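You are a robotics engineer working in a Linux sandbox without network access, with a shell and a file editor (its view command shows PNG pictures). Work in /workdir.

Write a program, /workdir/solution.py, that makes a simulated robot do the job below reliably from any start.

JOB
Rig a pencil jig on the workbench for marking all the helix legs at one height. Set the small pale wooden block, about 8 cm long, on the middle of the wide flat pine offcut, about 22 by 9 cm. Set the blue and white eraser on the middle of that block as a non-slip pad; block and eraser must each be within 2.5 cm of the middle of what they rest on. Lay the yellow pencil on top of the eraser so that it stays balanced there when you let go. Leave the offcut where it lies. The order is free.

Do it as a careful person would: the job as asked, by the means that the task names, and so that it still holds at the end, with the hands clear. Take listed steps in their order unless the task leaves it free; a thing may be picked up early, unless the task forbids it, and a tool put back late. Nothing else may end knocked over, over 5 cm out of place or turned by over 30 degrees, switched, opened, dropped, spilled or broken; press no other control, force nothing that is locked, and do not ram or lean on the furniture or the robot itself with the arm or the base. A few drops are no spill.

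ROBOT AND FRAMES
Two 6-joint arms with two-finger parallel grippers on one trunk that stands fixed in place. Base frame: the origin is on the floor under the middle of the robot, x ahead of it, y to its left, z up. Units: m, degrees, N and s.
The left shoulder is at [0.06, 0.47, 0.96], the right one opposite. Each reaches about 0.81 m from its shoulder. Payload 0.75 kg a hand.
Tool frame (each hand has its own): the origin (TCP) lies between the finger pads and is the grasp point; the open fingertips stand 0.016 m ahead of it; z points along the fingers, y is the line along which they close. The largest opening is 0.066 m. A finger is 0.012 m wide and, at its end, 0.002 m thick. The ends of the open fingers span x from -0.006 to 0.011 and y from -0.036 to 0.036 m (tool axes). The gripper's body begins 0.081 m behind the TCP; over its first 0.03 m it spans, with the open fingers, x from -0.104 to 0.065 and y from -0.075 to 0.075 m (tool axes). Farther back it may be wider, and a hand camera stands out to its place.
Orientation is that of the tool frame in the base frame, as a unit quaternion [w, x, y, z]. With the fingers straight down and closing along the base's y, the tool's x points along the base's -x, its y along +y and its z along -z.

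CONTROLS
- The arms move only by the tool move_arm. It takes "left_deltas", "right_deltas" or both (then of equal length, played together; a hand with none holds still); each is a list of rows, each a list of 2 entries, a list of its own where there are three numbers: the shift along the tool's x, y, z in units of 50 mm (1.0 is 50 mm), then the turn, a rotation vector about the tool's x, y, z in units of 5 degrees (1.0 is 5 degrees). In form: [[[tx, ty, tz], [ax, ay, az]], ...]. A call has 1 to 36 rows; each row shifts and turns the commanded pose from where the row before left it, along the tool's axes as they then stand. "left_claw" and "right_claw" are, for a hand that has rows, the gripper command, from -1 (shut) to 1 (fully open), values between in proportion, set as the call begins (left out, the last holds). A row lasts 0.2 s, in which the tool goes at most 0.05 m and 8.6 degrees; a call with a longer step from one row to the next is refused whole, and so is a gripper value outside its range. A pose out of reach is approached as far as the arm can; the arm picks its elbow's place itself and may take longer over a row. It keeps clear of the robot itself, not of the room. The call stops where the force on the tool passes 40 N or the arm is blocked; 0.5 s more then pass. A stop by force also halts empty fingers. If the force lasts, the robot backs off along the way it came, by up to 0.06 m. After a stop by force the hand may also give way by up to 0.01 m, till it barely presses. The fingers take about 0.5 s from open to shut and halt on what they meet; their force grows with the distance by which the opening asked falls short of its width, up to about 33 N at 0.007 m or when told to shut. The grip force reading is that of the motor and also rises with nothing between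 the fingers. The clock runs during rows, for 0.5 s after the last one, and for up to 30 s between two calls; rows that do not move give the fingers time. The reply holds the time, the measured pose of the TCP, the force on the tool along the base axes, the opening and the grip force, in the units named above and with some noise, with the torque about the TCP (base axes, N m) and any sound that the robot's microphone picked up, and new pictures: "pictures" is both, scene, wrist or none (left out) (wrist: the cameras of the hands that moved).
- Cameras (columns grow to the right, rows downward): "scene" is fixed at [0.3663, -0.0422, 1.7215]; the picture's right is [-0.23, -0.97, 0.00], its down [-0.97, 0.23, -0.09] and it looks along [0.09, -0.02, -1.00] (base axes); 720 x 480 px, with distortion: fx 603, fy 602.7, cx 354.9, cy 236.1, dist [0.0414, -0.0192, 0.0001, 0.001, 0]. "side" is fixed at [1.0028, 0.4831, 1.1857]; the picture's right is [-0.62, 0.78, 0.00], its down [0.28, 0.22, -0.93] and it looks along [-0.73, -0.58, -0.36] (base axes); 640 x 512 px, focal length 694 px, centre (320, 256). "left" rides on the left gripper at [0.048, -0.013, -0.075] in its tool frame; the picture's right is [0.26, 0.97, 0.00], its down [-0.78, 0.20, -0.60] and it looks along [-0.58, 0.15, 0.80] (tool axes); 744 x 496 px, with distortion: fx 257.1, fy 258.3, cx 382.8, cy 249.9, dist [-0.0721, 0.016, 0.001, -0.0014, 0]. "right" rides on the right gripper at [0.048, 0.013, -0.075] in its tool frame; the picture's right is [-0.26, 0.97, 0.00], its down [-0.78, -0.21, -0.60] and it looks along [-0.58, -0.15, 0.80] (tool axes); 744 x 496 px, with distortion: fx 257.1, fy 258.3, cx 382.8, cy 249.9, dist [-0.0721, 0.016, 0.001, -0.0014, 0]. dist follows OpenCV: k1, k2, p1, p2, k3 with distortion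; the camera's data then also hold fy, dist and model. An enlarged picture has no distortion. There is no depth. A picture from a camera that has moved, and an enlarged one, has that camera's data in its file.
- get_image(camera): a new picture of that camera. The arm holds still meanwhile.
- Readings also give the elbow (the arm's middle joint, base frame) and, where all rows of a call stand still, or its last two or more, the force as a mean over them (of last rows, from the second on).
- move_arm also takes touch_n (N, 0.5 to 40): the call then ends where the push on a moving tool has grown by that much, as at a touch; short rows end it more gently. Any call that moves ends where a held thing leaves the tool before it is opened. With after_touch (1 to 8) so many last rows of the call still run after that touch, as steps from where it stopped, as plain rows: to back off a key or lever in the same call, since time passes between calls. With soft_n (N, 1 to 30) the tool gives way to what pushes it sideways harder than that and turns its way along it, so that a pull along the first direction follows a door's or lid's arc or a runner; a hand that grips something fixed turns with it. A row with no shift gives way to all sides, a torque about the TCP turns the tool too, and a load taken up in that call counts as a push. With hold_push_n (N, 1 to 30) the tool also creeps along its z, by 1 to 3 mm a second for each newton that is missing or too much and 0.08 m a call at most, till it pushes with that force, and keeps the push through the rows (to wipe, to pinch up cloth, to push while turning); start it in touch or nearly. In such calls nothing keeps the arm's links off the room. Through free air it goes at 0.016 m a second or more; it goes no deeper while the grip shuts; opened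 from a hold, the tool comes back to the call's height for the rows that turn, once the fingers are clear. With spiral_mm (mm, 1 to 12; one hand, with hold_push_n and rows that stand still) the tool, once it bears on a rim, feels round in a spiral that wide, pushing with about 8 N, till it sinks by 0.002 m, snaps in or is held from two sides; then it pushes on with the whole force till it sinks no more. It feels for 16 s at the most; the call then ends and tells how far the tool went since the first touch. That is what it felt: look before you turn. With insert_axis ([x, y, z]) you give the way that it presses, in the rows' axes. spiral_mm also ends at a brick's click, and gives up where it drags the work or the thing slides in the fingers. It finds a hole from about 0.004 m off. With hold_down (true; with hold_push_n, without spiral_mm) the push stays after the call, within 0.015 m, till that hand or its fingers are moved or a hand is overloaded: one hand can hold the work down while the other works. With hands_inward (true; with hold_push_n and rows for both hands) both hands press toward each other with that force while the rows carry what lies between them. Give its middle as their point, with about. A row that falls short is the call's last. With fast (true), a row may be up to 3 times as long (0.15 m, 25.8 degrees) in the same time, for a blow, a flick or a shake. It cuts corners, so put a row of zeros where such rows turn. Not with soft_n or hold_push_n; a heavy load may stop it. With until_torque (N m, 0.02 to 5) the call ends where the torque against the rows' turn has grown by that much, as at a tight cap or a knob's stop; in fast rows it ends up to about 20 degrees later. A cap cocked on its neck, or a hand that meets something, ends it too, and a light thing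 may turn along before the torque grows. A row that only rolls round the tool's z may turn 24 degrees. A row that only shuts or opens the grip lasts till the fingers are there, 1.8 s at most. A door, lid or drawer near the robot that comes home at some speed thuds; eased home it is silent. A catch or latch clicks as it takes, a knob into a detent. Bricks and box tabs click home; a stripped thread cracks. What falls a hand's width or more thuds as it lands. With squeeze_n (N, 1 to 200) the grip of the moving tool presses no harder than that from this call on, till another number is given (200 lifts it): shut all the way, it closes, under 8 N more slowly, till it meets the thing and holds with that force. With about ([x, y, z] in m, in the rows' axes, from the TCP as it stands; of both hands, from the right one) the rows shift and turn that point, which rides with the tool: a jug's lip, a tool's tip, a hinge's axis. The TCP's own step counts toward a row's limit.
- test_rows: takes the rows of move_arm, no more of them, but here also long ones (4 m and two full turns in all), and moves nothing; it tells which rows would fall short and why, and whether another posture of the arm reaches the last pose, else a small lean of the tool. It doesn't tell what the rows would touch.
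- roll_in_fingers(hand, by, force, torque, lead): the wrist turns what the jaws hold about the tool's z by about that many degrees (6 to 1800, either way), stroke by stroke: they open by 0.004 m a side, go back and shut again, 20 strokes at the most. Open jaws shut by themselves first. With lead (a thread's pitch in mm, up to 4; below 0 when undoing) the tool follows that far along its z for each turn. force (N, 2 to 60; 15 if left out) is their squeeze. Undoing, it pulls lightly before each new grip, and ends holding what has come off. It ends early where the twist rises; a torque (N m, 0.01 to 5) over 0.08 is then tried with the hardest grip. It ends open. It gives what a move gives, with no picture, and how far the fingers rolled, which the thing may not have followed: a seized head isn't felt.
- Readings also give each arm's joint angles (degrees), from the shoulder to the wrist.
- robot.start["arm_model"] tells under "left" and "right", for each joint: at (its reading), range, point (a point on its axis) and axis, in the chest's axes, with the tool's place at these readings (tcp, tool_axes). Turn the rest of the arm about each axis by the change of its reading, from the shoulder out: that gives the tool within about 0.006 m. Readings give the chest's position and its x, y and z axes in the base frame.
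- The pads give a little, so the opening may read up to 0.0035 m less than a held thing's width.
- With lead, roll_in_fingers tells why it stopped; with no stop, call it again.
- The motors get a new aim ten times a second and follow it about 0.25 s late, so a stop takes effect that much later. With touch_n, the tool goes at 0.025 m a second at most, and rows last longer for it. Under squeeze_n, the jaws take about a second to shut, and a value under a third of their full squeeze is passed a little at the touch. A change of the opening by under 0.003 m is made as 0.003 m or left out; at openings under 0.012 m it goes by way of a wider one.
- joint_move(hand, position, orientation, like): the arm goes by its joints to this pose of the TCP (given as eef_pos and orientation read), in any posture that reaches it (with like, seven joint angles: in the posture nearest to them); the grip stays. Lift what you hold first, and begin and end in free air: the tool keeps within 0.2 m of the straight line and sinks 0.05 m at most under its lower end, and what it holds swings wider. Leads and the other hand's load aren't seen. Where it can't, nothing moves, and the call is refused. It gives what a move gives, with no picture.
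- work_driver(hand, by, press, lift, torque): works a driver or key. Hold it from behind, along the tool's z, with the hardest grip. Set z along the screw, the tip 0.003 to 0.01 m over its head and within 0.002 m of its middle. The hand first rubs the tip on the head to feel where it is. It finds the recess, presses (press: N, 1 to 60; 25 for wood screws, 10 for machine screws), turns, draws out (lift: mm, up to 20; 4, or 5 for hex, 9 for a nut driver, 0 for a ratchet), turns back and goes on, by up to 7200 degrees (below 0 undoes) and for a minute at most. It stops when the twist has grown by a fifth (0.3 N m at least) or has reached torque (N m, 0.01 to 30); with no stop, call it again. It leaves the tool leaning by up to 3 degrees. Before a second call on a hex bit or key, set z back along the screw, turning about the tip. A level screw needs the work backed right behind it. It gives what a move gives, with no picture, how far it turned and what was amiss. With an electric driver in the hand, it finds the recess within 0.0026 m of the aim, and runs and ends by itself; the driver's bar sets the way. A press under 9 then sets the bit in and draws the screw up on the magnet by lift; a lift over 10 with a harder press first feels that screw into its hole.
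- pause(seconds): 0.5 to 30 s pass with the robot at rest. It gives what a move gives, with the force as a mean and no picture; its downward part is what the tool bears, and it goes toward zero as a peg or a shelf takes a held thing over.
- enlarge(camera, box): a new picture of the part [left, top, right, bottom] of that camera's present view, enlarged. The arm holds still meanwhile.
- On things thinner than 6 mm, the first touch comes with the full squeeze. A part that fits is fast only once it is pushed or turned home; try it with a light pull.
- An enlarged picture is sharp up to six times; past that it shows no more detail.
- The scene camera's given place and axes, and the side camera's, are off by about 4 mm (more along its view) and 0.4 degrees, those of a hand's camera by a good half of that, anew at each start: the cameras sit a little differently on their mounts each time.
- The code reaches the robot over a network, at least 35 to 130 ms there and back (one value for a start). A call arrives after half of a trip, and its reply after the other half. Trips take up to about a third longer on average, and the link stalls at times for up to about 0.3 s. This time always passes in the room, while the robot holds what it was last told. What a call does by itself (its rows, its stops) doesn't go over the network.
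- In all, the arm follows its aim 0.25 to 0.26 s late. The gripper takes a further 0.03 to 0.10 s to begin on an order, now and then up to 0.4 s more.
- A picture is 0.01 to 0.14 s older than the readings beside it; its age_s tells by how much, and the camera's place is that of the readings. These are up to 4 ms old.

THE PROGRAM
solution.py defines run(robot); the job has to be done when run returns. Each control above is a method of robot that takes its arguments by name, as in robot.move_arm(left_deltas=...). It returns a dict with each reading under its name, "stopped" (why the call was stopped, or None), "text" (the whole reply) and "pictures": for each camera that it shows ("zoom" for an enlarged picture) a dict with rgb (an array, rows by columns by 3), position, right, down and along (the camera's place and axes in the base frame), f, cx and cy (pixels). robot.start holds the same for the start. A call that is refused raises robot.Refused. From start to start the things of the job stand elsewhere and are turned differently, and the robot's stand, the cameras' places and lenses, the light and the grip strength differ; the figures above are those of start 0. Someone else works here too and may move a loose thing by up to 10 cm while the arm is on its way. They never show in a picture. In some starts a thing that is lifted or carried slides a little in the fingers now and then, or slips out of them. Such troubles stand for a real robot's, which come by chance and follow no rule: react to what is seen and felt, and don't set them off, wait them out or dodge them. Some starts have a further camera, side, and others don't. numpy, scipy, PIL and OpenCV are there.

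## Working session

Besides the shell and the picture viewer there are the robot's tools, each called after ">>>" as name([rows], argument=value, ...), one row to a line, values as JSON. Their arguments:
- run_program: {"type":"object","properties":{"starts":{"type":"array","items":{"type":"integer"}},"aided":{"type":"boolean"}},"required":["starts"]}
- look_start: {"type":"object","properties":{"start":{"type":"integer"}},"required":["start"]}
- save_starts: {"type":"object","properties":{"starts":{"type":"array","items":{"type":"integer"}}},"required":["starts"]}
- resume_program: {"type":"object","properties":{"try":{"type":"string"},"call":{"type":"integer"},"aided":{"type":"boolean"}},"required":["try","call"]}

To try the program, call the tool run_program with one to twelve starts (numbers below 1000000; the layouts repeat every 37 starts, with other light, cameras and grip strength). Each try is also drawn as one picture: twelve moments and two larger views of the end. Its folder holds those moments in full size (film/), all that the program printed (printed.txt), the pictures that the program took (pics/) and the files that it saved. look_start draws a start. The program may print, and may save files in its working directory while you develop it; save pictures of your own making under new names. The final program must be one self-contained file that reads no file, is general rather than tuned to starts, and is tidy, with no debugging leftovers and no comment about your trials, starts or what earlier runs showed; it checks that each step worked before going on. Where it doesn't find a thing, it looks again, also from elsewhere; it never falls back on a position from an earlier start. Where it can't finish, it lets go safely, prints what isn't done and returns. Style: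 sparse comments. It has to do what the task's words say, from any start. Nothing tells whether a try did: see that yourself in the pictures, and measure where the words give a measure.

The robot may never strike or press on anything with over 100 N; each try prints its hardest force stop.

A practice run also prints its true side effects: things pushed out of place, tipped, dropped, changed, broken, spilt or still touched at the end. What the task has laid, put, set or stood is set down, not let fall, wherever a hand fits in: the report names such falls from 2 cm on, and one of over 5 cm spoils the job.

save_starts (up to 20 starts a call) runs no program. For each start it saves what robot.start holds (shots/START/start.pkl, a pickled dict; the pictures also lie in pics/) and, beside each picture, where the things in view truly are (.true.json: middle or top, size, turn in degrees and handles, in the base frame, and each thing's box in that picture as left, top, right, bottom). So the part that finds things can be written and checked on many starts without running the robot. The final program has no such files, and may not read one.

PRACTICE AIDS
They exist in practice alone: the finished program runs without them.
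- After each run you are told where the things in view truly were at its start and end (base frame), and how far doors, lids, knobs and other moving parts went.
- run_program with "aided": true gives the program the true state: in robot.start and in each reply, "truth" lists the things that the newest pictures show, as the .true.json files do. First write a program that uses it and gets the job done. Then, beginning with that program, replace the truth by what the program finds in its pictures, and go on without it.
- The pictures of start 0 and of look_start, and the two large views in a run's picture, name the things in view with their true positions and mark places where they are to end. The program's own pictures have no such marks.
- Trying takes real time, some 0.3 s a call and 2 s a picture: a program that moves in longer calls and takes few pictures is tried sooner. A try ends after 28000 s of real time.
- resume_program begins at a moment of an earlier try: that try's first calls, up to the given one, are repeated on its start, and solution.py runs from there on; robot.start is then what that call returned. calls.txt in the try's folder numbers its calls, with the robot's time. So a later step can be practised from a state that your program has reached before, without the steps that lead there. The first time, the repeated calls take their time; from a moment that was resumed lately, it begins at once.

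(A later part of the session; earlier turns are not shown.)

```bash
cd /workdir; ls; ls src dev runs; wc -l src/* dev/*.py; cat src/00_head.py src/10_vision.py
```

```text
dev
pics
runs
shots
solution.py
src
start0
dev:
_sol.py
a1.py
a2.py
a3.py
a4.py
a5.py
aided_task.py
debug_tail.py
handtest.py
ims.pkl
kin.py
lib.py
m0.png
m12.png
m18.png
m24.png
m30.png
m36.png
m6.png
o.png
plantest.py
reach.py
runlog.py
summ.py
truepose.py
truth.py
viz.py

runs:
003_start0
004_start4
005_start0
005_start2

src:
00_head.py
10_vision.py
30_arm.py
40_plan.py
   55 src/00_head.py
  275 src/10_vision.py
  140 src/30_arm.py
  180 src/40_plan.py
  470 dev/_sol.py
   10 dev/a1.py
   16 dev/a2.py
   11 dev/a3.py
   14 dev/a4.py
   17 dev/a5.py
   90 dev/aided_task.py
   25 dev/debug_tail.py
   34 dev/handtest.py
   21 dev/kin.py
    6 dev/lib.py
   23 dev/plantest.py
    8 dev/reach.py
   13 dev/runlog.py
   24 dev/summ.py
   47 dev/truepose.py
   12 dev/truth.py
   24 dev/viz.py
 1515 total
"""Rigs the pencil jig: block on the offcut, eraser on the block, yellow pencil on the eraser."""
from collections import namedtuple
from dataclasses import dataclass, replace

import cv2
import numpy as np
from scipy.spatial.transform import Rotation

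BENCH_Z = 0.80
SIZES = {"offcut": (0.220, 0.089, 0.019), "block": (0.076, 0.038, 0.038),
         "eraser": (0.062, 0.022, 0.012), "pencil": (0.180, 0.008, 0.007)}
STEPS = (("block", "offcut"), ("eraser", "block"), ("pencil", "eraser"))
SIDES = ("left", "right")
UP = np.array([0.0, 0.0, 1.0])


class Retry(Exception):
    """A step didn't work out; the bench has to be looked over again."""


def turn_z(degrees):
    c, s = np.cos(np.radians(degrees)), np.sin(np.radians(degrees))
    return np.array([[c, -s, 0.0], [s, c, 0.0], [0.0, 0.0, 1.0]])


def wrap(degrees, period=360.0):
    return (degrees + period / 2) % period - period / 2


@dataclass
class Thing:
    name: str
    centre: np.ndarray
    yaw: float
    size: np.ndarray

    @property
    def top(self):
        return self.centre[2] + self.size[2] / 2

    @property
    def foot(self):
        return self.centre[2] - self.size[2] / 2

    def local(self, points):
        return (points - self.centre) @ turn_z(self.yaw)

    def world(self, points):
        return points @ turn_z(self.yaw).T + self.centre

    def distance(self, points, dims=3):
        """Signed distance to the thing's box (dims=3) or its footprint (dims=2)."""
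        d = (np.abs(self.local(points)) - self.size / 2)[..., :dims]
        return np.linalg.norm(np.maximum(d, 0), axis=-1) + np.minimum(d.max(axis=-1), 0)


# ---------------------------------------------------------------- fitting outlines to pictures

SLEEVE_LENGTH, SLEEVE_SHIFT = 0.038, -0.010
YELLOW_LENGTH, PENCIL_RADIUS = 0.142, 0.0037
PALE, BLUE, YELLOW, FAINT = range(4)
WORK_AREA = (0.34, 0.84, -0.50, 0.58)


def plane_grid(cell, z):
    x0, x1, y0, y1 = WORK_AREA
    x, y = np.meshgrid(np.arange(x0, x1, cell), np.arange(y0, y1, cell), indexing="ij")
    return np.stack([x, y, np.full_like(x, z)], -1)


class View:
    """A picture with its camera, as brightness and colour ratios relative to the bench."""

    def __init__(self, picture):
        self.position = np.array(picture["position"], float)
        self.axes = np.array([picture["right"], picture["down"], picture["along"]], float)
        self.focal = np.array([picture["f"], picture.get("fy", picture["f"])], float)
        self.middle = np.array([picture["cx"], picture["cy"]], float)
        self.dist = np.zeros(5) if picture.get("dist") is None else np.array(picture["dist"], float)
        rgb = np.asarray(picture["rgb"], np.float32)[..., :3] + 12
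        self.shape = rgb.shape[:2]
        self.colour = np.log(np.dstack([rgb.mean(axis=2), rgb[..., 2] / rgb[..., 1], rgb[..., 0] / rgb[..., 1]]))
        smooth = cv2.GaussianBlur(self.colour, (0, 0), 0.8)
        pixels = self.project(plane_grid(0.005, BENCH_Z)[12:72].reshape(-1, 3))
        samples = self.sample(smooth, pixels[self.inside(pixels)]) if self.inside(pixels).sum() > 50 else smooth[::8, ::8].reshape(-1, 3)
        bench = np.median(samples[samples[:, 0] > np.percentile(samples[:, 0], 85) - 0.4], axis=0)
        self.colour -= bench
        self.light, self.blue, self.red = np.moveaxis(smooth - bench, 2, 0)
        self.sleeve = (self.blue > 0.55) & (self.red < -0.2) & (self.light > -1.6)
        self.yellow = (self.blue < -0.33) & (np.abs(self.red) < 0.2) & (self.light > -0.9)
        self.hidden = np.zeros(self.shape, bool)
        self.slopes = {}
        self.hide((self.light < -0.85) & (self.blue > -0.3) & ~self.grown(self.sleeve, 2), 3, solid=2)

    @staticmethod
    def grown(mask, pixels):
        kernel = cv2.getStructuringElement(cv2.MORPH_ELLIPSE, (2 * pixels + 1,) * 2)
        return cv2.dilate(mask.astype(np.uint8), kernel) > 0

    def hide(self, mask, margin, solid=0):
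        self.hidden |= self.grown(~self.grown(~mask, solid), margin + solid)
        self.slopes = {}

    def project(self, points):
        c = (points - self.position) @ self.axes.T
        depth = np.maximum(c[..., 2], 1e-4)
        x, y = np.clip(c[..., 0] / depth, -9, 9), np.clip(c[..., 1] / depth, -9, 9)
        k1, k2, p1, p2, k3 = self.dist
        r = np.minimum(x * x + y * y, 4.0)
        gain = 1 + r * (k1 + r * (k2 + r * k3))
        x, y = x * gain + 2 * p1 * x * y + p2 * (r + 2 * x * x), y * gain + 2 * p2 * x * y + p1 * (r + 2 * y * y)
        return np.stack([x, y], -1) * self.focal + self.middle

    def rays(self, pixels):
        flat = ((np.asarray(pixels, float) - self.middle) / self.focal).reshape(-1, 1, 2)
        return np.c_[cv2.undistortPoints(flat, np.eye(3), self.dist)[:, 0], np.ones(len(flat))] @ self.axes

    def on_plane(self, pixels, z):
        rays = self.rays(pixels)
        return self.position + rays * ((z - self.position[2]) / rays[:, 2:])

    def inside(self, pixels, border=2):
        return np.all((pixels >= border) & (pixels <= np.array(self.shape[::-1]) - 1 - border), axis=-1)

    @staticmethod
    def sample(image, pixels, outside=0.0):
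        count = pixels[..., 0].size
        table = np.zeros((count // 1024 + 1, 1024, 2), np.float32)
        table.reshape(-1, 2)[:count] = pixels.reshape(-1, 2)
        values = cv2.remap(image.astype(np.float32, copy=False), table, None, cv2.INTER_LINEAR, borderValue=(outside,) * 4)
        return values.reshape(-1, *image.shape[2:])[:count].reshape(pixels.shape[:-1] + image.shape[2:])

    def slope(self, blur):
        """Brightness and blueness gradients, scaled to step heights, blind to what is hidden."""
        if blur not in self.slopes:
            weight = (~self.hidden).astype(np.float32)[..., None]
            cover = cv2.GaussianBlur(weight, (0, 0), blur)[..., None]
            smooth = cv2.GaussianBlur(np.clip(self.colour[..., :2], -0.9, 0.9) * weight, (0, 0), blur) / np.maximum(cover, 1e-3)
            down, right = np.gradient(smooth, axis=(0, 1))
            self.slopes[blur] = np.dstack([right, down]) * weight * np.float32(2.5 * np.hypot(blur, 1.0))
        return self.slopes[blur]

    def evidence(self, pixels, normals, kinds, blur):
        """From -1 to 1: how much the picture looks like an edge of each kind, inside being along the normal."""
        g = self.sample(self.slope(blur), pixels)
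        light = g[..., 0] * normals[..., 0] + g[..., 2] * normals[..., 1]
        blue = g[..., 1] * normals[..., 0] + g[..., 3] * normals[..., 1]
        gains = np.array([[11.0, 2.5, 2.5], [2.5, 0.0, 0.0], [-2.5, 0.0, 0.0], [0.0, 0.0, 4.0]], np.float32)[kinds]
        x = gains[..., 0] * blue + gains[..., 1] * light + gains[..., 2] * np.abs(light)
        return x / (1 + np.abs(x))


def box_edges(box, eye):
    """Edges of a box that face the eye: both ends, a point on their inner side, and whether top or outline."""
    half, seen = box.size / 2, box.local(eye)
    for along in range(3):
        a, b = [axis for axis in range(3) if axis != along]
        for sa in (-1, 1):
            for sb in (-1, 1):
                facing = (sa * seen[a] > half[a], sb * seen[b] > half[b])
                if any(facing):
                    ends = np.zeros((2, 3))
                    ends[:, along], ends[:, a], ends[:, b] = (-half[along], half[along]), sa * half[a], sb * half[b]
                    top = b == 2 and sb == 1 and facing[1]
                    inner = ends.mean(axis=0) * ([0, 0, 1] if top else 0.0)
                    yield box.world(ends), box.world(inner), top, not all(facing)


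def model_edges(thing, eye):
    """The edges by which a thing is known: both ends, a point on their inner side, kind and weight."""
    if thing.name == "pencil":
        ends = thing.world(np.array([[-0.5, 0, 0], [0.5, 0, 0]]) * YELLOW_LENGTH)
        across = np.cross(ends[1] - ends[0], thing.centre - eye)
        across *= PENCIL_RADIUS / np.linalg.norm(across)
        for sign in (-1, 1):
            yield ends + sign * across, thing.centre, YELLOW, 1.0
        for end in ends:
            yield end + np.outer([-0.6, 0.6], across), thing.centre, YELLOW, 2.0
    elif thing.name == "eraser":
        sleeve = replace(thing, centre=thing.world(np.array([SLEEVE_SHIFT, 0, 0])), size=np.r_[SLEEVE_LENGTH, thing.size[1:]])
        for ends, inner, top, outline in box_edges(sleeve, eye):
            at_white = thing.local(ends)[:, 0].min() > 0
            if at_white and top or outline and not at_white:
                yield ends, inner, BLUE, 1.5
        length = thing.size[0] / 2 - SLEEVE_SHIFT - SLEEVE_LENGTH / 2 - 0.001
        white = replace(thing, centre=thing.world(np.array([SLEEVE_SHIFT + (SLEEVE_LENGTH + length) / 2, 0, 0])),
                        size=np.r_[length, thing.size[1:] - 0.001])
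        for ends, inner, top, _ in box_edges(white, eye):
            if top and white.local(ends)[:, 0].max() > 0:
                yield ends, inner, PALE, 0.7
    else:
        for ends, inner, top, _ in box_edges(replace(thing, size=thing.size - [0.001, 0.001, 0.0]), eye):
            yield ends, inner, PALE if top else FAINT, 1.0 if top else 0.4


def behind(points, eye, thing):
    """Which points the thing hides from the eye."""
    start, ray = thing.local(eye), thing.local(points) - thing.local(eye)
    ray = np.where(np.abs(ray) < 1e-9, 1e-9, ray)
    half = thing.size / 2 + [0.0015, 0.0015, 0.0]
    near, far = np.sort([(-half - start) / ray, (half - start) / ray], axis=0)
    return (near.max(axis=1) < far.min(axis=1)) & (near.max(axis=1) < 0.995)


class Fit:
    """Fits known things to a picture, letting each of them and the camera's pose vary within their doubts."""

    def __init__(self, view, things, doubts, pivot=np.zeros(3), camera_doubt=(0.0, 0.0), screens=()):
        self.view, self.things, self.pivot = view, things, pivot
        self.screens = list(things) + list(screens)
        turn, shift = camera_doubt
        self.scale = np.r_[[np.radians(turn)] * 3, [shift] * 3,
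                           np.ravel([(xy, xy, z, np.radians(yaw)) for xy, z, yaw in doubts])]
        self.state = np.zeros(len(self.scale))
        self.outline()

    def outline(self):
        """Points along the edges that are in sight at the present state."""
        turn = Rotation.from_rotvec(self.state[:3] * self.scale[:3])
        eye = turn.inv().apply(self.view.position - self.pivot - self.state[3:6] * self.scale[3:6]) + self.pivot
        rows, number = [np.zeros((0, 10))], 0
        for index, thing in enumerate(self.things):
            for ends, inner, kind, weight in model_edges(thing, eye):
                line = np.linspace(ends[0], ends[1], 200)[8:-8]
                pixels = self.view.project(self.place(self.state[None], line, np.full(len(line), index))[0])
                seen = self.view.inside(pixels, -25)
                for other in self.screens:
                    if other is not thing:
                        seen &= ~behind(line, eye, other)
                tangent = np.gradient(pixels, axis=0)
                run = np.cumsum(np.linalg.norm(tangent, axis=1) * seen)
                number += 1
                if run[-1] < 1.5:
                    continue
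                count = int(np.clip(run[-1] / 5, 2, 14))
                pick = np.searchsorted(run, (np.arange(count) + 0.5) / count * run[-1])
                normals = tangent[pick, ::-1] * [1, -1] / np.linalg.norm(tangent[pick], axis=1)[:, None]
                step = line[pick] + 0.02 * (inner - line[pick])
                inward = self.view.project(self.place(self.state[None], step, np.full(count, index))[0]) - pixels[pick]
                normals *= np.sign((normals * inward).sum())
                rows.append(np.c_[line[pick], normals, np.tile([kind, weight, index, number, 0], (count, 1))])
        rows = np.vstack(rows)
        self.points, self.normals, self.weights = rows[:, :3], rows[:, 3:5], rows[:, 6]
        self.kinds, self.owners, self.edges = rows[:, 5].astype(int), rows[:, 7].astype(int), rows[:, 8].astype(int)

    def place(self, states, points, owners):
        """Where points of the things lie in the camera's frame of reference, for each state."""
        values = states * self.scale
        own = values[:, 6:].reshape(len(states), -1, 4)[:, owners]
        arms = points - np.array([thing.centre for thing in self.things])[owners]
        sin, cos = np.sin(own[..., 3:]), np.cos(own[..., 3:])
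        moved = points + own[..., :3] + sin * np.cross(UP, arms) + (cos - 1) * arms * [1, 1, 0]
        turns = Rotation.from_rotvec(values[:, :3]).as_matrix()
        return (moved - self.pivot) @ np.swapaxes(turns, 1, 2) + self.pivot + values[:, None, 3:6]

    def pixels(self, states):
        return self.view.project(self.place(states, self.points, self.owners))

    def score(self, states, blur):
        fit = self.view.evidence(self.pixels(states), self.normals, self.kinds, blur) @ self.weights
        return fit - 0.5 * (states ** 2).sum(axis=1)

    def settle(self, states, windows):
        """Gauss-Newton steps toward the best edge within each window (pixels) along the normals."""
        size = len(self.scale)
        for window in windows:
            nudged = self.pixels(states[0] + np.vstack([np.zeros(size), 0.01 * np.eye(size)]))
            jacobian = ((nudged[1:] - nudged[0]) * self.normals).sum(axis=-1).T / 0.01
            offsets = np.linspace(-window, window, 15)
            probes = self.pixels(states)[:, :, None] + offsets[:, None] * self.normals[:, None]
            evidence = self.view.evidence(probes, self.normals[:, None], self.kinds[:, None], 2.0 if window > 5 else 1.0)
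            pull = np.exp(25 * (evidence - 0.12 * (offsets / window) ** 2))
            gap = (pull * offsets).sum(axis=-1) / pull.sum(axis=-1)
            strength = np.clip(evidence.max(axis=-1) - 0.1, 0, 1) ** 2 * self.weights
            trust, change = strength, np.zeros_like(states)
            for _ in range(3):
                weighted = (trust / 0.6)[:, :, None] * jacobian
                change = np.linalg.solve(np.swapaxes(weighted, 1, 2) @ jacobian + np.eye(size),
                                         (np.einsum("kmi,km->ki", weighted, gap) - states)[..., None])[..., 0]
                trust = strength / (1 + ((gap - change @ jacobian.T) / (0.25 * window)) ** 2)
            states = states + change
        return states

    def solve(self, tries=0, blur=4.0):
        if not len(self.points):
            return self
        states = self.state[None]
        if tries:
            random, keep = np.random.default_rng(0), 16
            for spread, width in ((1.0, 2 * blur), (0.35, blur), (0.15, blur)):
                cloud = states[random.integers(len(states), size=tries)] + spread * random.normal(size=(tries, len(self.scale)))
                cloud = np.vstack([states, cloud])
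                scores = np.concatenate([self.score(part, width) for part in np.array_split(cloud, tries // 250 + 1)])
                states = cloud[np.argsort(-scores)[:4 * keep if spread > 0.2 else keep]]
                if spread == 1.0:
                    states = self.settle(np.vstack([states, self.state]), (14, 10))
        states = self.settle(states, (10, 7, 5, 3.5))
        self.state = states[self.score(states, 1.0).argmax()]
        self.outline()
        if len(self.points):
            self.state = self.settle(self.state[None], (5, 3.5, 2.5))[0]
        return self

    def support(self, index):
        """For each clear edge of a thing that isn't hidden: how well it shows, and its weight."""
        pixels = self.pixels(self.state[None])[0]
        probes = pixels[:, None] + np.array([-1.0, 0.0, 1.0])[:, None] * self.normals[:, None]
        evidence = self.view.evidence(probes, self.normals[:, None], self.kinds[:, None], 1.0).max(axis=1)
        shown = self.view.inside(pixels) & (self.view.sample(self.view.grown(self.view.hidden, 2), pixels) < 0.5)
        usable = shown & (self.owners == index) & (self.kinds != FAINT)
        groups = [usable & (self.edges == edge) for edge in np.unique(self.edges[usable])]
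        return np.array([evidence[g].mean() for g in groups]), np.array([self.weights[g].sum() for g in groups])

    def quality(self, index=0):
        shows, weights = self.support(index)
        return float(shows @ weights / weights.sum()) if len(shows) >= 2 else 0.0

    def turn(self):
        return Rotation.from_rotvec(self.state[:3] * self.scale[:3]).as_matrix()

    def thing(self, index=0):
        """The thing with its own part of the correction."""
        own = (self.state * self.scale)[6 + 4 * index:10 + 4 * index]
        thing = self.things[index]
        return replace(thing, centre=thing.centre + own[:3], yaw=thing.yaw + np.degrees(own[3]))

    def as_read(self, point):
        """A point of the bench's frame in the frame in which the camera's pose was read."""
        return self.turn() @ (point - self.pivot) + self.pivot + self.state[3:6] * self.scale[3:6]
```

```bash
cd /workdir; cat src/30_arm.py src/40_plan.py
```

```text
# ---------------------------------------------------------------- arms

UPPER_ARM, FOREARM, HAND = 0.3059, 0.300, 0.1997
SHOULDERS = {"left": np.array([0.06, 0.47, 0.96]), "right": np.array([0.06, -0.47, 0.96])}
TOOL_IN_WRIST = np.array([[0.0, 0.0, 1.0], [0.0, 1.0, 0.0], [-1.0, 0.0, 0.0]])
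OPEN = 0.066
# Degrees by which each joint's aim has to lead it to overcome friction, going up and going down.
LEAD = np.array([[0.22, 0.60, 0.45, 0.20, 0.25, 0.15], [-0.22, -1.35, -0.65, -0.20, -0.25, -0.15]])


def tool_axes(heading, tilt):
    """Fingers closing level, leaning from straight down by tilt toward heading."""
    h, t = np.broadcast_arrays(np.radians(heading), np.radians(tilt))
    x = np.stack([-np.cos(t) * np.cos(h), -np.cos(t) * np.sin(h), -np.sin(t)], -1)
    y = np.stack([-np.sin(h), np.cos(h), 0 * h], -1)
    return np.stack([x, y, np.cross(x, y)], -1)


def joints(side, position, axes):
    """Joint angles (degrees) for a tool pose, and the wrist's distance from the shoulder."""
    wrist = position - HAND * axes[..., 2] - SHOULDERS[side]
    reach = np.linalg.norm(wrist, axis=-1)
    swing = np.arctan2(wrist[..., 1], wrist[..., 0])
    bend = np.arccos(np.clip((reach ** 2 - UPPER_ARM ** 2 - FOREARM ** 2) / (2 * UPPER_ARM * FOREARM), -1, 1))
    dip = -np.arcsin(wrist[..., 2] / reach) - np.arctan2(FOREARM * np.sin(bend), UPPER_ARM + FOREARM * np.cos(bend))
    forearm = tool_axes(np.degrees(swing), 90 - np.degrees(dip + bend)) @ TOOL_IN_WRIST.T
    m = np.swapaxes(forearm, -1, -2) @ axes @ TOOL_IN_WRIST.T
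    roll = np.arctan2(m[..., 1, 0], -m[..., 2, 0])
    pitch = np.arccos(np.clip(m[..., 0, 0], -1, 1))
    spin = np.arctan2(m[..., 0, 1], m[..., 0, 2])
    return np.degrees(np.stack([swing, dip, bend, roll, pitch, spin], -1)), reach


def tool_pose(side, q):
    upper = Rotation.from_euler("ZY", q[:2], degrees=True).as_matrix()
    forearm = Rotation.from_euler("ZY", [q[0], q[1] + q[2]], degrees=True).as_matrix()
    axes = forearm @ Rotation.from_euler("XYX", q[3:], degrees=True).as_matrix() @ TOOL_IN_WRIST
    return SHOULDERS[side] + UPPER_ARM * upper[:, 0] + FOREARM * forearm[:, 0] + HAND * axes[:, 2], axes


def heading_of(axes):
    return np.degrees(np.arctan2(-axes[0, 1], axes[1, 1]))


class Arm:
    """Drives one arm so that its readings, not just its aim, arrive at a pose."""

    def __init__(self, robot, side):
        self.robot, self.side = robot, side
        self.read(robot.start)
        self.aim = (self.position, self.axes)
        self.lead = LEAD.copy()
        self.holding = None

    def read(self, reply):
        self.reply = reply
        self.position = np.array(reply[self.side + "_eef_pos"], float)
        self.axes = Rotation.from_quat(np.roll(reply[self.side + "_orientation"], -1)).as_matrix()
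        self.width = reply[self.side + "_grip_width"]
        self.q = joints(self.side, self.position, self.axes)[0]

    def lag(self):
        return joints(self.side, *self.aim)[0] - self.q

    def send(self, poses, rest=1, **options):
        rows = []
        for position, axes in poses:
            turn = Rotation.from_matrix(self.aim[1].T @ axes).as_rotvec(degrees=True)
            rows.append([(self.aim[1].T @ (position - self.aim[0]) / 0.05).tolist(), (turn / 5).tolist()])
            self.aim = (position, axes)
        rows += [[[0.0] * 3, [0.0] * 3]] * rest
        while rows:
            self.read(self.robot.move_arm(**{self.side + "_deltas": rows[:36]}, **options))
            rows = rows[36:]
            if self.reply["stopped"]:
                self.aim = (self.position, self.axes)
                return False
        return True

    def line(self, position, axes, step):
        """Joint angles along a way that keeps the wrist within reach and a held thing level."""
        start, end = heading_of(self.axes), heading_of(axes)
        lean = turn_z(-start) @ self.axes
        change = Rotation.from_matrix(lean.T @ turn_z(-end) @ axes).as_rotvec()
        s = np.linspace(0, 1, 200)[:, None]
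        frames = (Rotation.from_euler("z", start + s * (end - start), degrees=True)
                  * Rotation.from_matrix(lean) * Rotation.from_rotvec(s * change)).as_matrix()
        points = self.position + s * (position - self.position)
        fingers = frames[:, :2, 2]
        points[:, :2] += HAND * (fingers - fingers[0] - s * (fingers[-1] - fingers[0]))
        q = joints(self.side, points, frames)[0]
        effort = np.maximum(np.linalg.norm(np.diff(points, axis=0), axis=1) / step,
                            np.abs(np.diff(q, axis=0)).max(axis=1) / 6)
        effort = np.maximum(effort, (abs(end - start) + np.degrees(np.linalg.norm(change))) / 199 / 5)
        done = np.r_[0, np.cumsum(effort)]
        marks = np.linspace(0, done[-1], int(done[-1]) + 2)[1:]
        return q[np.minimum(np.searchsorted(done, marks), 199)]

    def move(self, position, axes, step=0.025, **options):
        """One pass toward a pose, each joint's aim leading by its friction. False if it was stopped."""
        start, before, lead, poses = self.q, self.q, self.lag(), []
        for q in self.line(position, axes, step):
            change = q - before
            wanted = np.where(change > 0, np.maximum(self.lead[0], lead), np.minimum(self.lead[1], lead))
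            lead = lead + (wanted - lead) * np.clip(np.abs(change) / 0.1, 0, 1)
            poses.append(tool_pose(self.side, q + lead))
            before = q
        return self.send(poses, **options)

    def go(self, position, axes, tolerance=0.012, step=0.025):
        for _ in range(6):
            free = self.move(position, axes, step)
            self.check_hold()
            if free and np.linalg.norm(position - self.position) < tolerance:
                return
            step = min(step, 0.01)
        raise Retry(f"the {self.side} arm doesn't get to its place")

    def grip(self, width, **options):
        self.send([], rest=5, **{self.side + "_claw": float(np.clip(2 * width / OPEN - 1, -1, 1))}, **options)

    def check_hold(self):
        if self.holding is not None and self.width < 0.4 * self.holding.size[1]:
            name, self.holding = self.holding.name, None
            raise Retry(f"the {name} slipped out of the fingers")

    def lower(self, position, axes, step=0.002):
        """Creeps down to position. True if something bore the hand up on the way."""
        level, short = self.position[2], 0.0
        while level > position[2] + 1e-4:
            level = max(level - step, position[2])
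            self.move(np.r_[position[:2], max(level, self.position[2] - step)], axes)
            self.check_hold()
            short = self.position[2] - level
            log("  lower", self.side, (self.position - position).round(4), "short %.4f" % short, self.lag().round(2), self.reply[self.side + "_wrist_force"])
            if short > 0.003 or self.reply["stopped"]:
                return True
        return False


# ---------------------------------------------------------------- planning

TILTS = np.arange(10.0, 53.0, 3.0)
HEADINGS = np.arange(-135.0, 136.0, 7.5)
HOVER = 0.04
SKEW = {"block": 25.0, "eraser": 30.0, "pencil": 35.0}
RELAY_COST = 6.0
Grasp = namedtuple("Grasp", "side heading tilt depth opening")


def grasp_offset(heading, tilt, tip_height, name):
    """From the middle of a thing's underside to the TCP, with the fingertips tip_height above it."""
    h, t = np.broadcast_arrays(np.radians(heading), np.radians(tilt))
    rise = tip_height + 0.016 * np.cos(t) + 0.011 * np.sin(t)
    contact = min(SIZES[name][2] / 2, 0.012) + tip_height
    back = np.minimum((rise - contact) * np.tan(t), 0.016 * np.sin(t) - 0.0025 * np.cos(t))
    return np.stack([-back * np.cos(h), -back * np.sin(h), rise], -1)


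def hand_points(opening):
    """Points on the outside of the fingers and the gripper's body, in the tool frame."""
    points = []
    for sign in (-1, 1):
        for back in (0.0, 0.012, 0.025, 0.04, 0.06, 0.08):
            for x in (-0.006 - 0.15 * back, 0.011 + 0.15 * back):
                for thick in (0.0, 0.003 + 0.4 * back):
                    points.append((x, sign * (opening / 2 + thick), 0.016 - back))
    points += [(x, y, z) for x in (-0.104, -0.04, 0.0, 0.04) for y in np.linspace(-0.075, 0.075, 7) for z in (-0.081,)]
    points += [(x, y, z) for x in (0.04, 0.065) for y in np.linspace(-0.075, 0.075, 7) for z in (-0.081, -0.111)]
    return np.array(points)


def pose_cost(side, position, heading, tilt, opening, obstacles):
    """How awkward it is to have the hand there; infinite where it can't be done."""
    axes = tool_axes(heading, tilt)
    q, reach = joints(side, position + HOVER / 2 * UP, axes)
    roll, pitch, spin = np.abs(q[..., 3]), q[..., 4], np.abs(q[..., 5])
    cost = (np.maximum(reach - 0.54, 0) / 0.02) ** 2 + (np.maximum(30 - pitch, 0) / 12) ** 2
    cost += (roll / 60) ** 2 + (np.maximum(spin - 90, 0) / 40) ** 2
    cost[(reach > 0.585) | (reach < 0.25) | (roll > 85) | (pitch < 12) | (pitch > 115) | (spin > 150)] = np.inf
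    usable = np.isfinite(cost)
    if obstacles and usable.any():
        shape = cost.shape
        points = (np.broadcast_to(position, shape + (3,))[usable][:, None]
                  + hand_points(opening) @ np.swapaxes(np.broadcast_to(axes, shape + (3, 3))[usable], 1, 2))
        gap = np.min([thing.distance(points).min(axis=1) for thing in obstacles], axis=0)
        cost[usable] += np.where(gap < 0.001, np.inf, (np.maximum(0.012 - gap, 0) / 0.004) ** 2)
    return cost


def grips(name):
    """Ways to hold a thing: fingertip height over its underside, opening and cost."""
    return {"block": [(0.010, 0.066, 0.0), (0.017, 0.062, 0.7), (0.024, 0.060, 2.0)],
            "eraser": [(0.002, 0.056, 0.0), (0.002, 0.042, 1.0), (0.002, 0.034, 3.0)],
            "pencil": [(0.0005, 0.036, 0.0), (0.0005, 0.022, 1.5)]}[name]


def tilt_cost(tilt):
    return ((tilt - 22) / 16) ** 2 + (np.maximum(tilt - 43, 0) / 5) ** 2


def sweep_cost(thing, skews, obstacles):
    """The fingers turn a thing that they take askew; it needs room for that."""
    cost = (skews / SKEW[thing.name] * 2.2) ** 2
    ends = np.array([(x, y, 0) for x in np.linspace(-0.5, 0.5, 7) for y in (-0.5, 0.5)]) * thing.size
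    for i, skew in enumerate(skews):
        swept = replace(thing, yaw=thing.yaw + skew).world(ends)
        if skew and any(o.top > thing.foot + 0.002 and o.distance(swept, 2).min() < 0.003 for o in obstacles):
            cost[i] += 4
    return cost


class Planner:
    """Chooses arm, lean and heading for moving one thing, by way of a spot on the bench if need be."""

    def __init__(self, things, name, base, bare):
        self.name, self.things, self.base, self.bare = name, things, things[base], bare
        self.others = [thing for key, thing in things.items() if key != name]
        self.relays = None

    def stack_cost(self, yaw):
        """How well the things still to come can be laid along a thing that lies at this yaw."""
        if self.name == "pencil":
            return np.zeros_like(yaw)
        heading, tilt = HEADINGS[:, None], TILTS[None]
        spot = self.base.centre * [1, 1, 0] + (BENCH_Z + 0.069) * UP + grasp_offset(heading, tilt, 0.0, "pencil")
        best = np.inf
        for side in SIDES:
            cost = (pose_cost(side, spot, heading, tilt, OPEN, []) + tilt_cost(tilt)).min(axis=1)
            if "pencil" in self.things:
                reach = np.linalg.norm((self.things["pencil"].centre - SHOULDERS[side])[:2])
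                cost += RELAY_COST * (reach > 0.69)
            best = np.minimum(best, (cost + self.crossing_cost("pencil", HEADINGS - yaw[:, None])).min(axis=1))
        return np.minimum(best, 30.0) * (1.0 if self.name == "eraser" else 0.6)

    @staticmethod
    def crossing_cost(name, angle):
        return {"block": 0.5, "eraser": 2.5, "pencil": 8.0}[name] * np.sin(np.radians(angle)) ** 2

    def final_costs(self, side, tilts, tip_height):
        """Cost of setting the thing on its base, by heading and tilt."""
        heading, tilt = HEADINGS[:, None], tilts[None]
        spot = np.r_[self.base.centre[:2], self.base.top] + grasp_offset(heading, tilt, tip_height, self.name)
        others = [thing for thing in self.others if thing.top > self.base.top + 0.002]
        return (pose_cost(side, spot, heading, tilt, OPEN, others)
                + (self.crossing_cost(self.name, HEADINGS - self.base.yaw) + self.stack_cost(HEADINGS))[:, None])

    def free_spots(self):
        """Bare places on the bench, as rows of x, y and heading, with a cost for being cramped."""
        x, y, heading = np.meshgrid(np.arange(0.43, 0.66, 0.025), np.arange(-0.3, 0.31, 0.025), HEADINGS[::2])
        spots = np.c_[x.ravel(), y.ravel(), heading.ravel()]
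        length, width, _ = SIZES[self.name]
        outline = np.array([(u * length, v * width, 0) for u in np.linspace(-0.5, 0.5, 9) for v in (-0.5, 0.5)])
        points = outline @ np.swapaxes(Rotation.from_euler("z", spots[:, 2:], degrees=True).as_matrix(), 1, 2)
        points += spots[:, None] * [1, 1, 0]
        gap = np.min([thing.distance(points, 2).min(axis=1) for thing in self.others], axis=0)
        gap = np.minimum(gap, self.bare(points).min(axis=1))
        roomy = gap > 0.018
        return spots[roomy], (np.maximum(0.04 - gap[roomy], 0) / 0.012) ** 2

    def spot_costs(self, side, spots, tilts, tip_height):
        heading, tilt = spots[:, 2:], tilts[None]
        position = (spots * [1, 1, 0] + BENCH_Z * UP)[:, None] + grasp_offset(heading, tilt, tip_height, self.name)
        return pose_cost(side, position, heading, tilt, grips(self.name)[0][1], self.others)

    def relay_spots(self):
        """Free spots, each with the cost of bringing the thing from there to its base."""
        if self.relays is None:
            spots, cramped = self.free_spots()
            tip_height, tilts, onward = grips(self.name)[0][0], TILTS[::2], np.full(len(spots), np.inf)
            for side in SIDES:
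                final = self.final_costs(side, tilts, tip_height).min(axis=0) + tilt_cost(tilts)
                good = np.isfinite(final)
                for flip in (0, 180) if good.any() else ():
                    turned = np.c_[spots[:, :2], wrap(spots[:, 2] + flip)]
                    costs = self.spot_costs(side, turned, tilts[good], tip_height) + final[good]
                    onward = np.minimum(onward, costs.min(axis=1))
            self.relays = spots, np.minimum(onward, 100.0) + cramped + RELAY_COST
        return self.relays

    def destination(self, side, tilt, tip_height):
        """Where to go with the thing in hand: cost, middle of its underside, heading, and whether final."""
        tilts = np.array([tilt])
        final = self.final_costs(side, tilts, tip_height)[:, 0]
        best = (final.min(), np.r_[self.base.centre[:2], self.base.top], HEADINGS[final.argmin()], True)
        if best[0] > RELAY_COST:
            spots, onward = self.relay_spots()
            keep = onward <= min(best[0], onward.min(initial=np.inf) + 15)
            if not np.isfinite(self.spot_costs(side, spots[keep], tilts, tip_height)).any():
                keep = onward < best[0]
            costs = self.spot_costs(side, spots[keep], tilts, tip_height)[:, 0] + onward[keep]
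            if len(costs) and costs.min() < best[0]:
                x, y, heading = spots[keep][costs.argmin()]
                best = (costs.min(), np.array([x, y, BENCH_Z]), heading, False)
        return best

    def grasp(self):
        thing = self.things[self.name]
        skews = np.linspace(-1, 1, 11) * SKEW[self.name]
        turning = np.tile(sweep_cost(thing, skews, self.others), 2)[:, None]
        heading, tilt = wrap(thing.yaw + np.r_[skews, skews + 180])[:, None], TILTS[None]
        around = [other for other in self.others if other.top > thing.foot + 0.002]
        options = []
        for side in SIDES:
            for tip_height, opening, extra in grips(self.name):
                spot = np.r_[thing.centre[:2], thing.foot] + grasp_offset(heading, tilt, tip_height, self.name)
                costs = pose_cost(side, spot, heading, tilt, opening, around) + turning + tilt_cost(tilt) + extra
                costs[np.abs(heading[:, 0]) > 150] = np.inf
                options += [(costs[i, j], Grasp(side, heading[i, 0], TILTS[j], tip_height, opening))
                            for j, i in enumerate(costs.argmin(axis=0)) if np.isfinite(costs[i, j])]
        best, onward = (np.inf, None), {}
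        for cost, grasp in sorted(options):
            key = (grasp.side, grasp.tilt)
            if cost < best[0] and key not in onward:
                onward[key] = self.destination(grasp.side, grasp.tilt, grasp.depth)[0]
                best = min(best, (cost + onward[key], grasp), key=lambda option: option[0])
        self.cost = best[0]
        return best[1]
```

```bash
cd /workdir; cat dev/aided_task.py dev/debug_tail.py dev/lib.py dev/truth.py dev/runlog.py dev/viz.py dev/handtest.py
```

```text
class Job:
    def __init__(self, robot):
        self.robot = robot
        self.arms = {side: Arm(robot, side) for side in SIDES}
    def park(self, arm):
        sign = 1 if arm.side == "left" else -1
        if arm.position[2] < 0.93: arm.go(np.r_[arm.position[:2], 0.95], arm.axes, 0.02)
        arm.go(np.array([0.33, 0.52 * sign, 1.0]), tool_axes(0, 10), 0.03, step=0.04)
    def survey(self):
        r = self.robot.get_image(camera="scene")
        things = {}
        for t in r["truth"]:
            n = {'pine offcut':'offcut','riser block':'block','eraser':'eraser','pencil':'pencil'}.get(t['name'])
            if n and not (n == 'pencil' and t['size'][0] < 0.17):
                things[n] = Thing(n, np.array(t['centre']), t['yaw'], np.array(SIZES[n]))
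        log("survey", [(t.name, t.centre, t.yaw) for t in things.values()])
        p = r["pictures"]["scene"]
        c = np.array([p['right'], p['down'], p['along']]) @ (things['offcut'].centre - p['position'])
        u, v = p['f'] * c[0] / c[2] + p['cx'], p['f'] * c[1] / c[2] + p['cy']
        h = 0.14 * p['f'] / c[2]
        self.robot.enlarge(camera="scene", box=[int(max(0,u - h)), int(max(0,v - h)), int(min(720,u + h)), int(min(480,v + h))])
        return things
    def look(self, arm, tag):
        log("LOOK", tag)
        note(tag)
        self.robot.get_image(camera=arm.side)
    def transfer(self, things, name, base):
        planner = Planner(things, name, base, lambda p: np.minimum(p[...,0]-0.39,0.70-p[...,0]))
        g = planner.grasp(); arm = self.arms[g.side]; thing = things[name]
        log(name, g)
        axes = tool_axes(g.heading, g.tilt)
        goal = np.r_[thing.centre[:2], thing.foot] + grasp_offset(g.heading, g.tilt, g.depth, name)
        arm.grip(g.opening)
        arm.go(goal + 0.11 * UP - 0.03 * turn_z(g.heading)[:, 0], axes, step=0.04)
        self.look(arm, 'high')
        arm.go(goal + (HOVER+.01) * UP, axes, step=0.015)
        log("hover err", arm.position - goal)
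        self.look(arm, 'hover')
        arm.go(goal + 0.012 * UP, axes, step=0.008)
        self.look(arm, 'near')
        touched = arm.lower(goal - (0 if name == 'block' else 0.012) * UP, axes)
        if touched:
            arm.move(arm.position + g.depth * UP, axes)
            log("  eased", (arm.position - goal).round(4), arm.lag().round(2), arm.reply[arm.side + "_wrist_force"])
        self.look(arm, 'at')
        arm.grip(0, squeeze_n=20)
        log("  grip", arm.width, arm.reply[arm.side + "_grasp_force"], (arm.position - goal).round(4))
        arm.holding = thing
        arm.check_hold()
        _, spot, heading, final = planner.destination(g.side, g.tilt, g.depth)
        place = spot + grasp_offset(heading, g.tilt, g.depth, name)
        level = max(place[2] + HOVER, max(t.top for t in planner.others) + 0.05)
        arm.go(np.r_[goal[:2], level], axes, step=0.015)
        log("  lifted", arm.width, (arm.position - goal).round(4))
        self.look(arm, 'lifted')
        axes = tool_axes(heading, g.tilt)
        arm.go(np.r_[place[:2], level + 0.01], axes)
        arm.go(place + HOVER * UP, axes, step=0.01)
        log("  over", arm.width, (arm.position - place).round(4))
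        self.look(arm, 'over')
        if name == 'pencil': self.robot.get_image(camera='scene')
        arm.go(place + 0.012 * UP, axes, step=0.008)
        self.look(arm, 'overnear')
        arm.lower(place - 0.012 * UP, axes)
        arm.move(arm.position + 0.0005 * UP, axes)
        log("  eased", (arm.position - place).round(4), arm.lag().round(2), arm.reply[arm.side + "_wrist_force"])
        arm.holding = None
        arm.grip(max(g.opening, 0.05))
        self.look(arm, 'released')
        arm.go(arm.position + 0.06 * UP, axes, step=0.01)
        self.look(arm, 'left')
        self.park(arm)
        return final

def run(robot):
    robot = Recorder(robot)
    try:
        job = Job(robot)
        for arm in job.arms.values(): job.park(arm)
        for name, base in STEPS:
            for _ in range(4):
                try:
                    if job.transfer(job.survey(), name, base): break
                except Retry as e:
                    log("RETRY", e)
                    for arm in job.arms.values(): job.park(arm)
        job.survey()
    finally:
        robot.dump()

import pickle as _pickle
np.set_printoptions(suppress=True, precision=4, linewidth=220)
_NOTE = [None]
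_NOW = [0.0, 0]
def log(*a): print("[%d %.0f]" % (_NOW[1], _NOW[0]), *a)
def note(x): _NOTE[0] = x
class Recorder:
    def __init__(self, robot):
        self._r = robot; self.start = robot.start; self.Refused = robot.Refused; self.calls = []
    def __getattr__(self, name):
        f = getattr(self._r, name)
        def call(**kw):
            r = f(**kw)
            _NOW[:] = r.get('time', _NOW[0]), _NOW[1] + 1
            e = {k: v for k, v in r.items() if k not in ('pictures', 'text')}
            e['pictures'] = {c: {k: v for k, v in p.items() if k != 'rgb'} for c, p in (r.get('pictures') or {}).items()}
            e['call'] = name; e['kw'] = kw; e['note'] = _NOTE[0]; _NOTE[0] = None
            if r.get('stopped'): log("STOPPED", r['stopped'])
            for line in r.get('text', '').split('\n'):
                if any(w in line.lower() for w in ('sound', 'hear', 'thud', 'microph', 'short')): log("TEXT", line)
            self.calls.append(e)
            return r
        return call
    def dump(self): _pickle.dump(self.calls, open('log.pkl', 'wb'))
import glob,sys,types
def load(parts):
    src=''.join(open(f).read() for f in sorted(glob.glob('/workdir/src/*.py')) if f.split('/')[-1][:2] in parts)
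    m=types.ModuleType('sol');sys.modules['sol']=m;m.log=lambda *a:None
    open('/workdir/dev/_sol.py','w').write(src)
    exec(compile(src,'/workdir/dev/_sol.py','exec'),m.__dict__);return m
import json,glob,numpy as np
def pick(things):
    th={}
    for t in things:
        n={'pine offcut':'offcut','riser block':'block','eraser':'eraser','pencil':'pencil'}.get(t['name'])
        if n=='pencil' and t['size'][0]<0.17 and t['centre'][0]>0.75: continue
        if n: th[n]=t
    return th
def truth(s):
    th={}
    for f in glob.glob(f'/workdir/shots/{s}/pics/*.true.json'): th.update(pick(json.load(open(f))['things']))
    return th
import pickle,glob,cv2,numpy as np,collections
def calls(run):
    L=pickle.load(open(run+'/log.pkl','rb'));files=collections.defaultdict(list)
    for f in sorted(glob.glob(run+'/pics/*.png'),key=lambda f:int(f.split('/')[-1].split('_')[0])):
        n,c=f.split('/')[-1][:-4].split('_')[:2]
        if int(n)>0: files[c].append(f)
    for i,e in enumerate(L):
        e['i']=i+1
        if i and 'left_eef_pos' not in e: e.update({k:v for k,v in L[i-1].items() if k.startswith(('left','right'))})
        for c,p in e['pictures'].items(): p['file']=files[c].pop(0)
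    return L
def load(p):
    p=dict(p);p['rgb']=cv2.imread(p['file'])[:,:,::-1].copy();return p
import numpy as np,cv2,pickle,sys
sys.path.insert(0,'/workdir/dev')
from truth import *
def proj(p,X):
    R=np.array([p['right'],p['down'],p['along']]);c=(np.asarray(X)-p['position'])@R.T
    x=c[:,0]/c[:,2];y=c[:,1]/c[:,2]
    if 'dist' in p and p['dist'] is not None:
        k1,k2,p1,p2,k3=p['dist'];r=x*x+y*y;g=1+k1*r+k2*r*r+k3*r**3
        x,y=x*g+2*p1*x*y+p2*(r+2*x*x),y*g+p1*(r+2*y*y)+2*p2*x*y
    return np.c_[p['f']*x+p['cx'],p.get('fy',p['f'])*y+p['cy']],c[:,2]
def drawbox(im,p,t,col=(0,255,0)):
    a=np.radians(t['yaw']);R=np.array([[np.cos(a),-np.sin(a),0],[np.sin(a),np.cos(a),0],[0,0,1]])
    V=np.array([[i,j,k] for i in(-.5,.5) for j in(-.5,.5) for k in(-.5,.5)])*t['size']@R.T+t['centre']
    for i in range(8):
        for b in(1,2,4):
            if not i&b:
                uv,z=proj(p,np.linspace(V[i],V[i|b],10))
                if z.min()>0.01 and abs(uv).max()<3000: cv2.polylines(im,[(uv*16).astype(np.int32)],False,col,1,cv2.LINE_AA,4)
def grid(ims,n,scale=1):
    h=max(i.shape[0] for i in ims);w=max(i.shape[1] for i in ims)
    ims=[cv2.copyMakeBorder(i,0,h-i.shape[0],0,w-i.shape[1],0) for i in ims]
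    while len(ims)%n: ims.append(np.zeros_like(ims[0]))
    g=np.vstack([np.hstack(ims[k:k+n]) for k in range(0,len(ims),n)])
    return cv2.resize(g,None,fx=scale,fy=scale,interpolation=cv2.INTER_AREA) if scale!=1 else g
from lib import load as L_
from runlog import *
from viz import grid
from truth import pick
import time,sys
S=L_(['00','10','30'])
np.set_printoptions(suppress=True,precision=1,linewidth=200,formatter={'float':lambda x:f'{x:5.1f}'})
def draw(fit,p):
    im=p['rgb'][:,:,::-1].copy();im[fit.view.hidden]//=2;im[fit.view.hidden,0]+=40
    for uv in fit.pixels(0*fit.state[None])[0]: cv2.circle(im,(int(uv[0]),int(uv[1])),1,(0,0,255),-1)
    for uv in fit.pixels(fit.state[None])[0]: cv2.circle(im,(int(uv[0]*16),int(uv[1]*16)),24,(0,160,0),-1,cv2.LINE_AA,4)
    return im
if __name__=='__main__':
  ims=[]
  for run in sys.argv[1:]:
    for e in calls('/workdir/runs/'+run):
        for side in('left','right'):
            if side not in e['pictures']: continue
            p=load(e['pictures'][side]);th=pick(e['truth']);tcp=np.array(e[side+'_eef_pos'])
            T=[S.Thing(n,np.array(t['centre']),t['yaw'],np.array(S.SIZES[n])) for n,t in th.items()]
            t0=time.time();v=S.View(p)
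            held=[t for t in T if e['note'] in('lifted','over','overnear') and np.linalg.norm(t.centre-tcp)<.03]
            T=[t for t in T if not any(t is h for h in held) and np.linalg.norm(t.centre-tcp)<.3]
            for h in held:
                if h.name=='pencil': v.hide(v.yellow,4)
                else:
                    m=np.zeros(v.shape,np.uint8);c=h.world(np.array([[i,j,k] for i in(-.5,.5) for j in(-.5,.5) for k in(-.5,.5)])*(h.size+.008))
                    cv2.fillConvexPoly(m,cv2.convexHull(v.project(c).astype(np.int32)),1);v.hide(m>0,2)
            if not T: continue
            f=S.Fit(v,T,[(.0007,.0005,.5)]*len(T),tcp,(3,.005)).solve(2000)
            x=f.state*f.scale;R=S.Rotation.from_quat(np.roll(e[side+'_orientation'],-1)).as_matrix()
            print(run[-2:],e['i'],f"{e['note'] or '':9s}",side[0],'rot(tool)',np.degrees(R.T@x[:3]),'t',x[3:6]*1000,' '.join(f'{t.name[:3]} {f.quality(i):.2f}' for i,t in enumerate(T)),f'{time.time()-t0:.1f}s')
            im=draw(f,p);cv2.putText(im,f"{run} {e['i']} {e['note']}",(5,490),0,.8,(0,255,255),2);ims.append(im)
  import pickle;pickle.dump(ims,open('ims.pkl','wb'))
```

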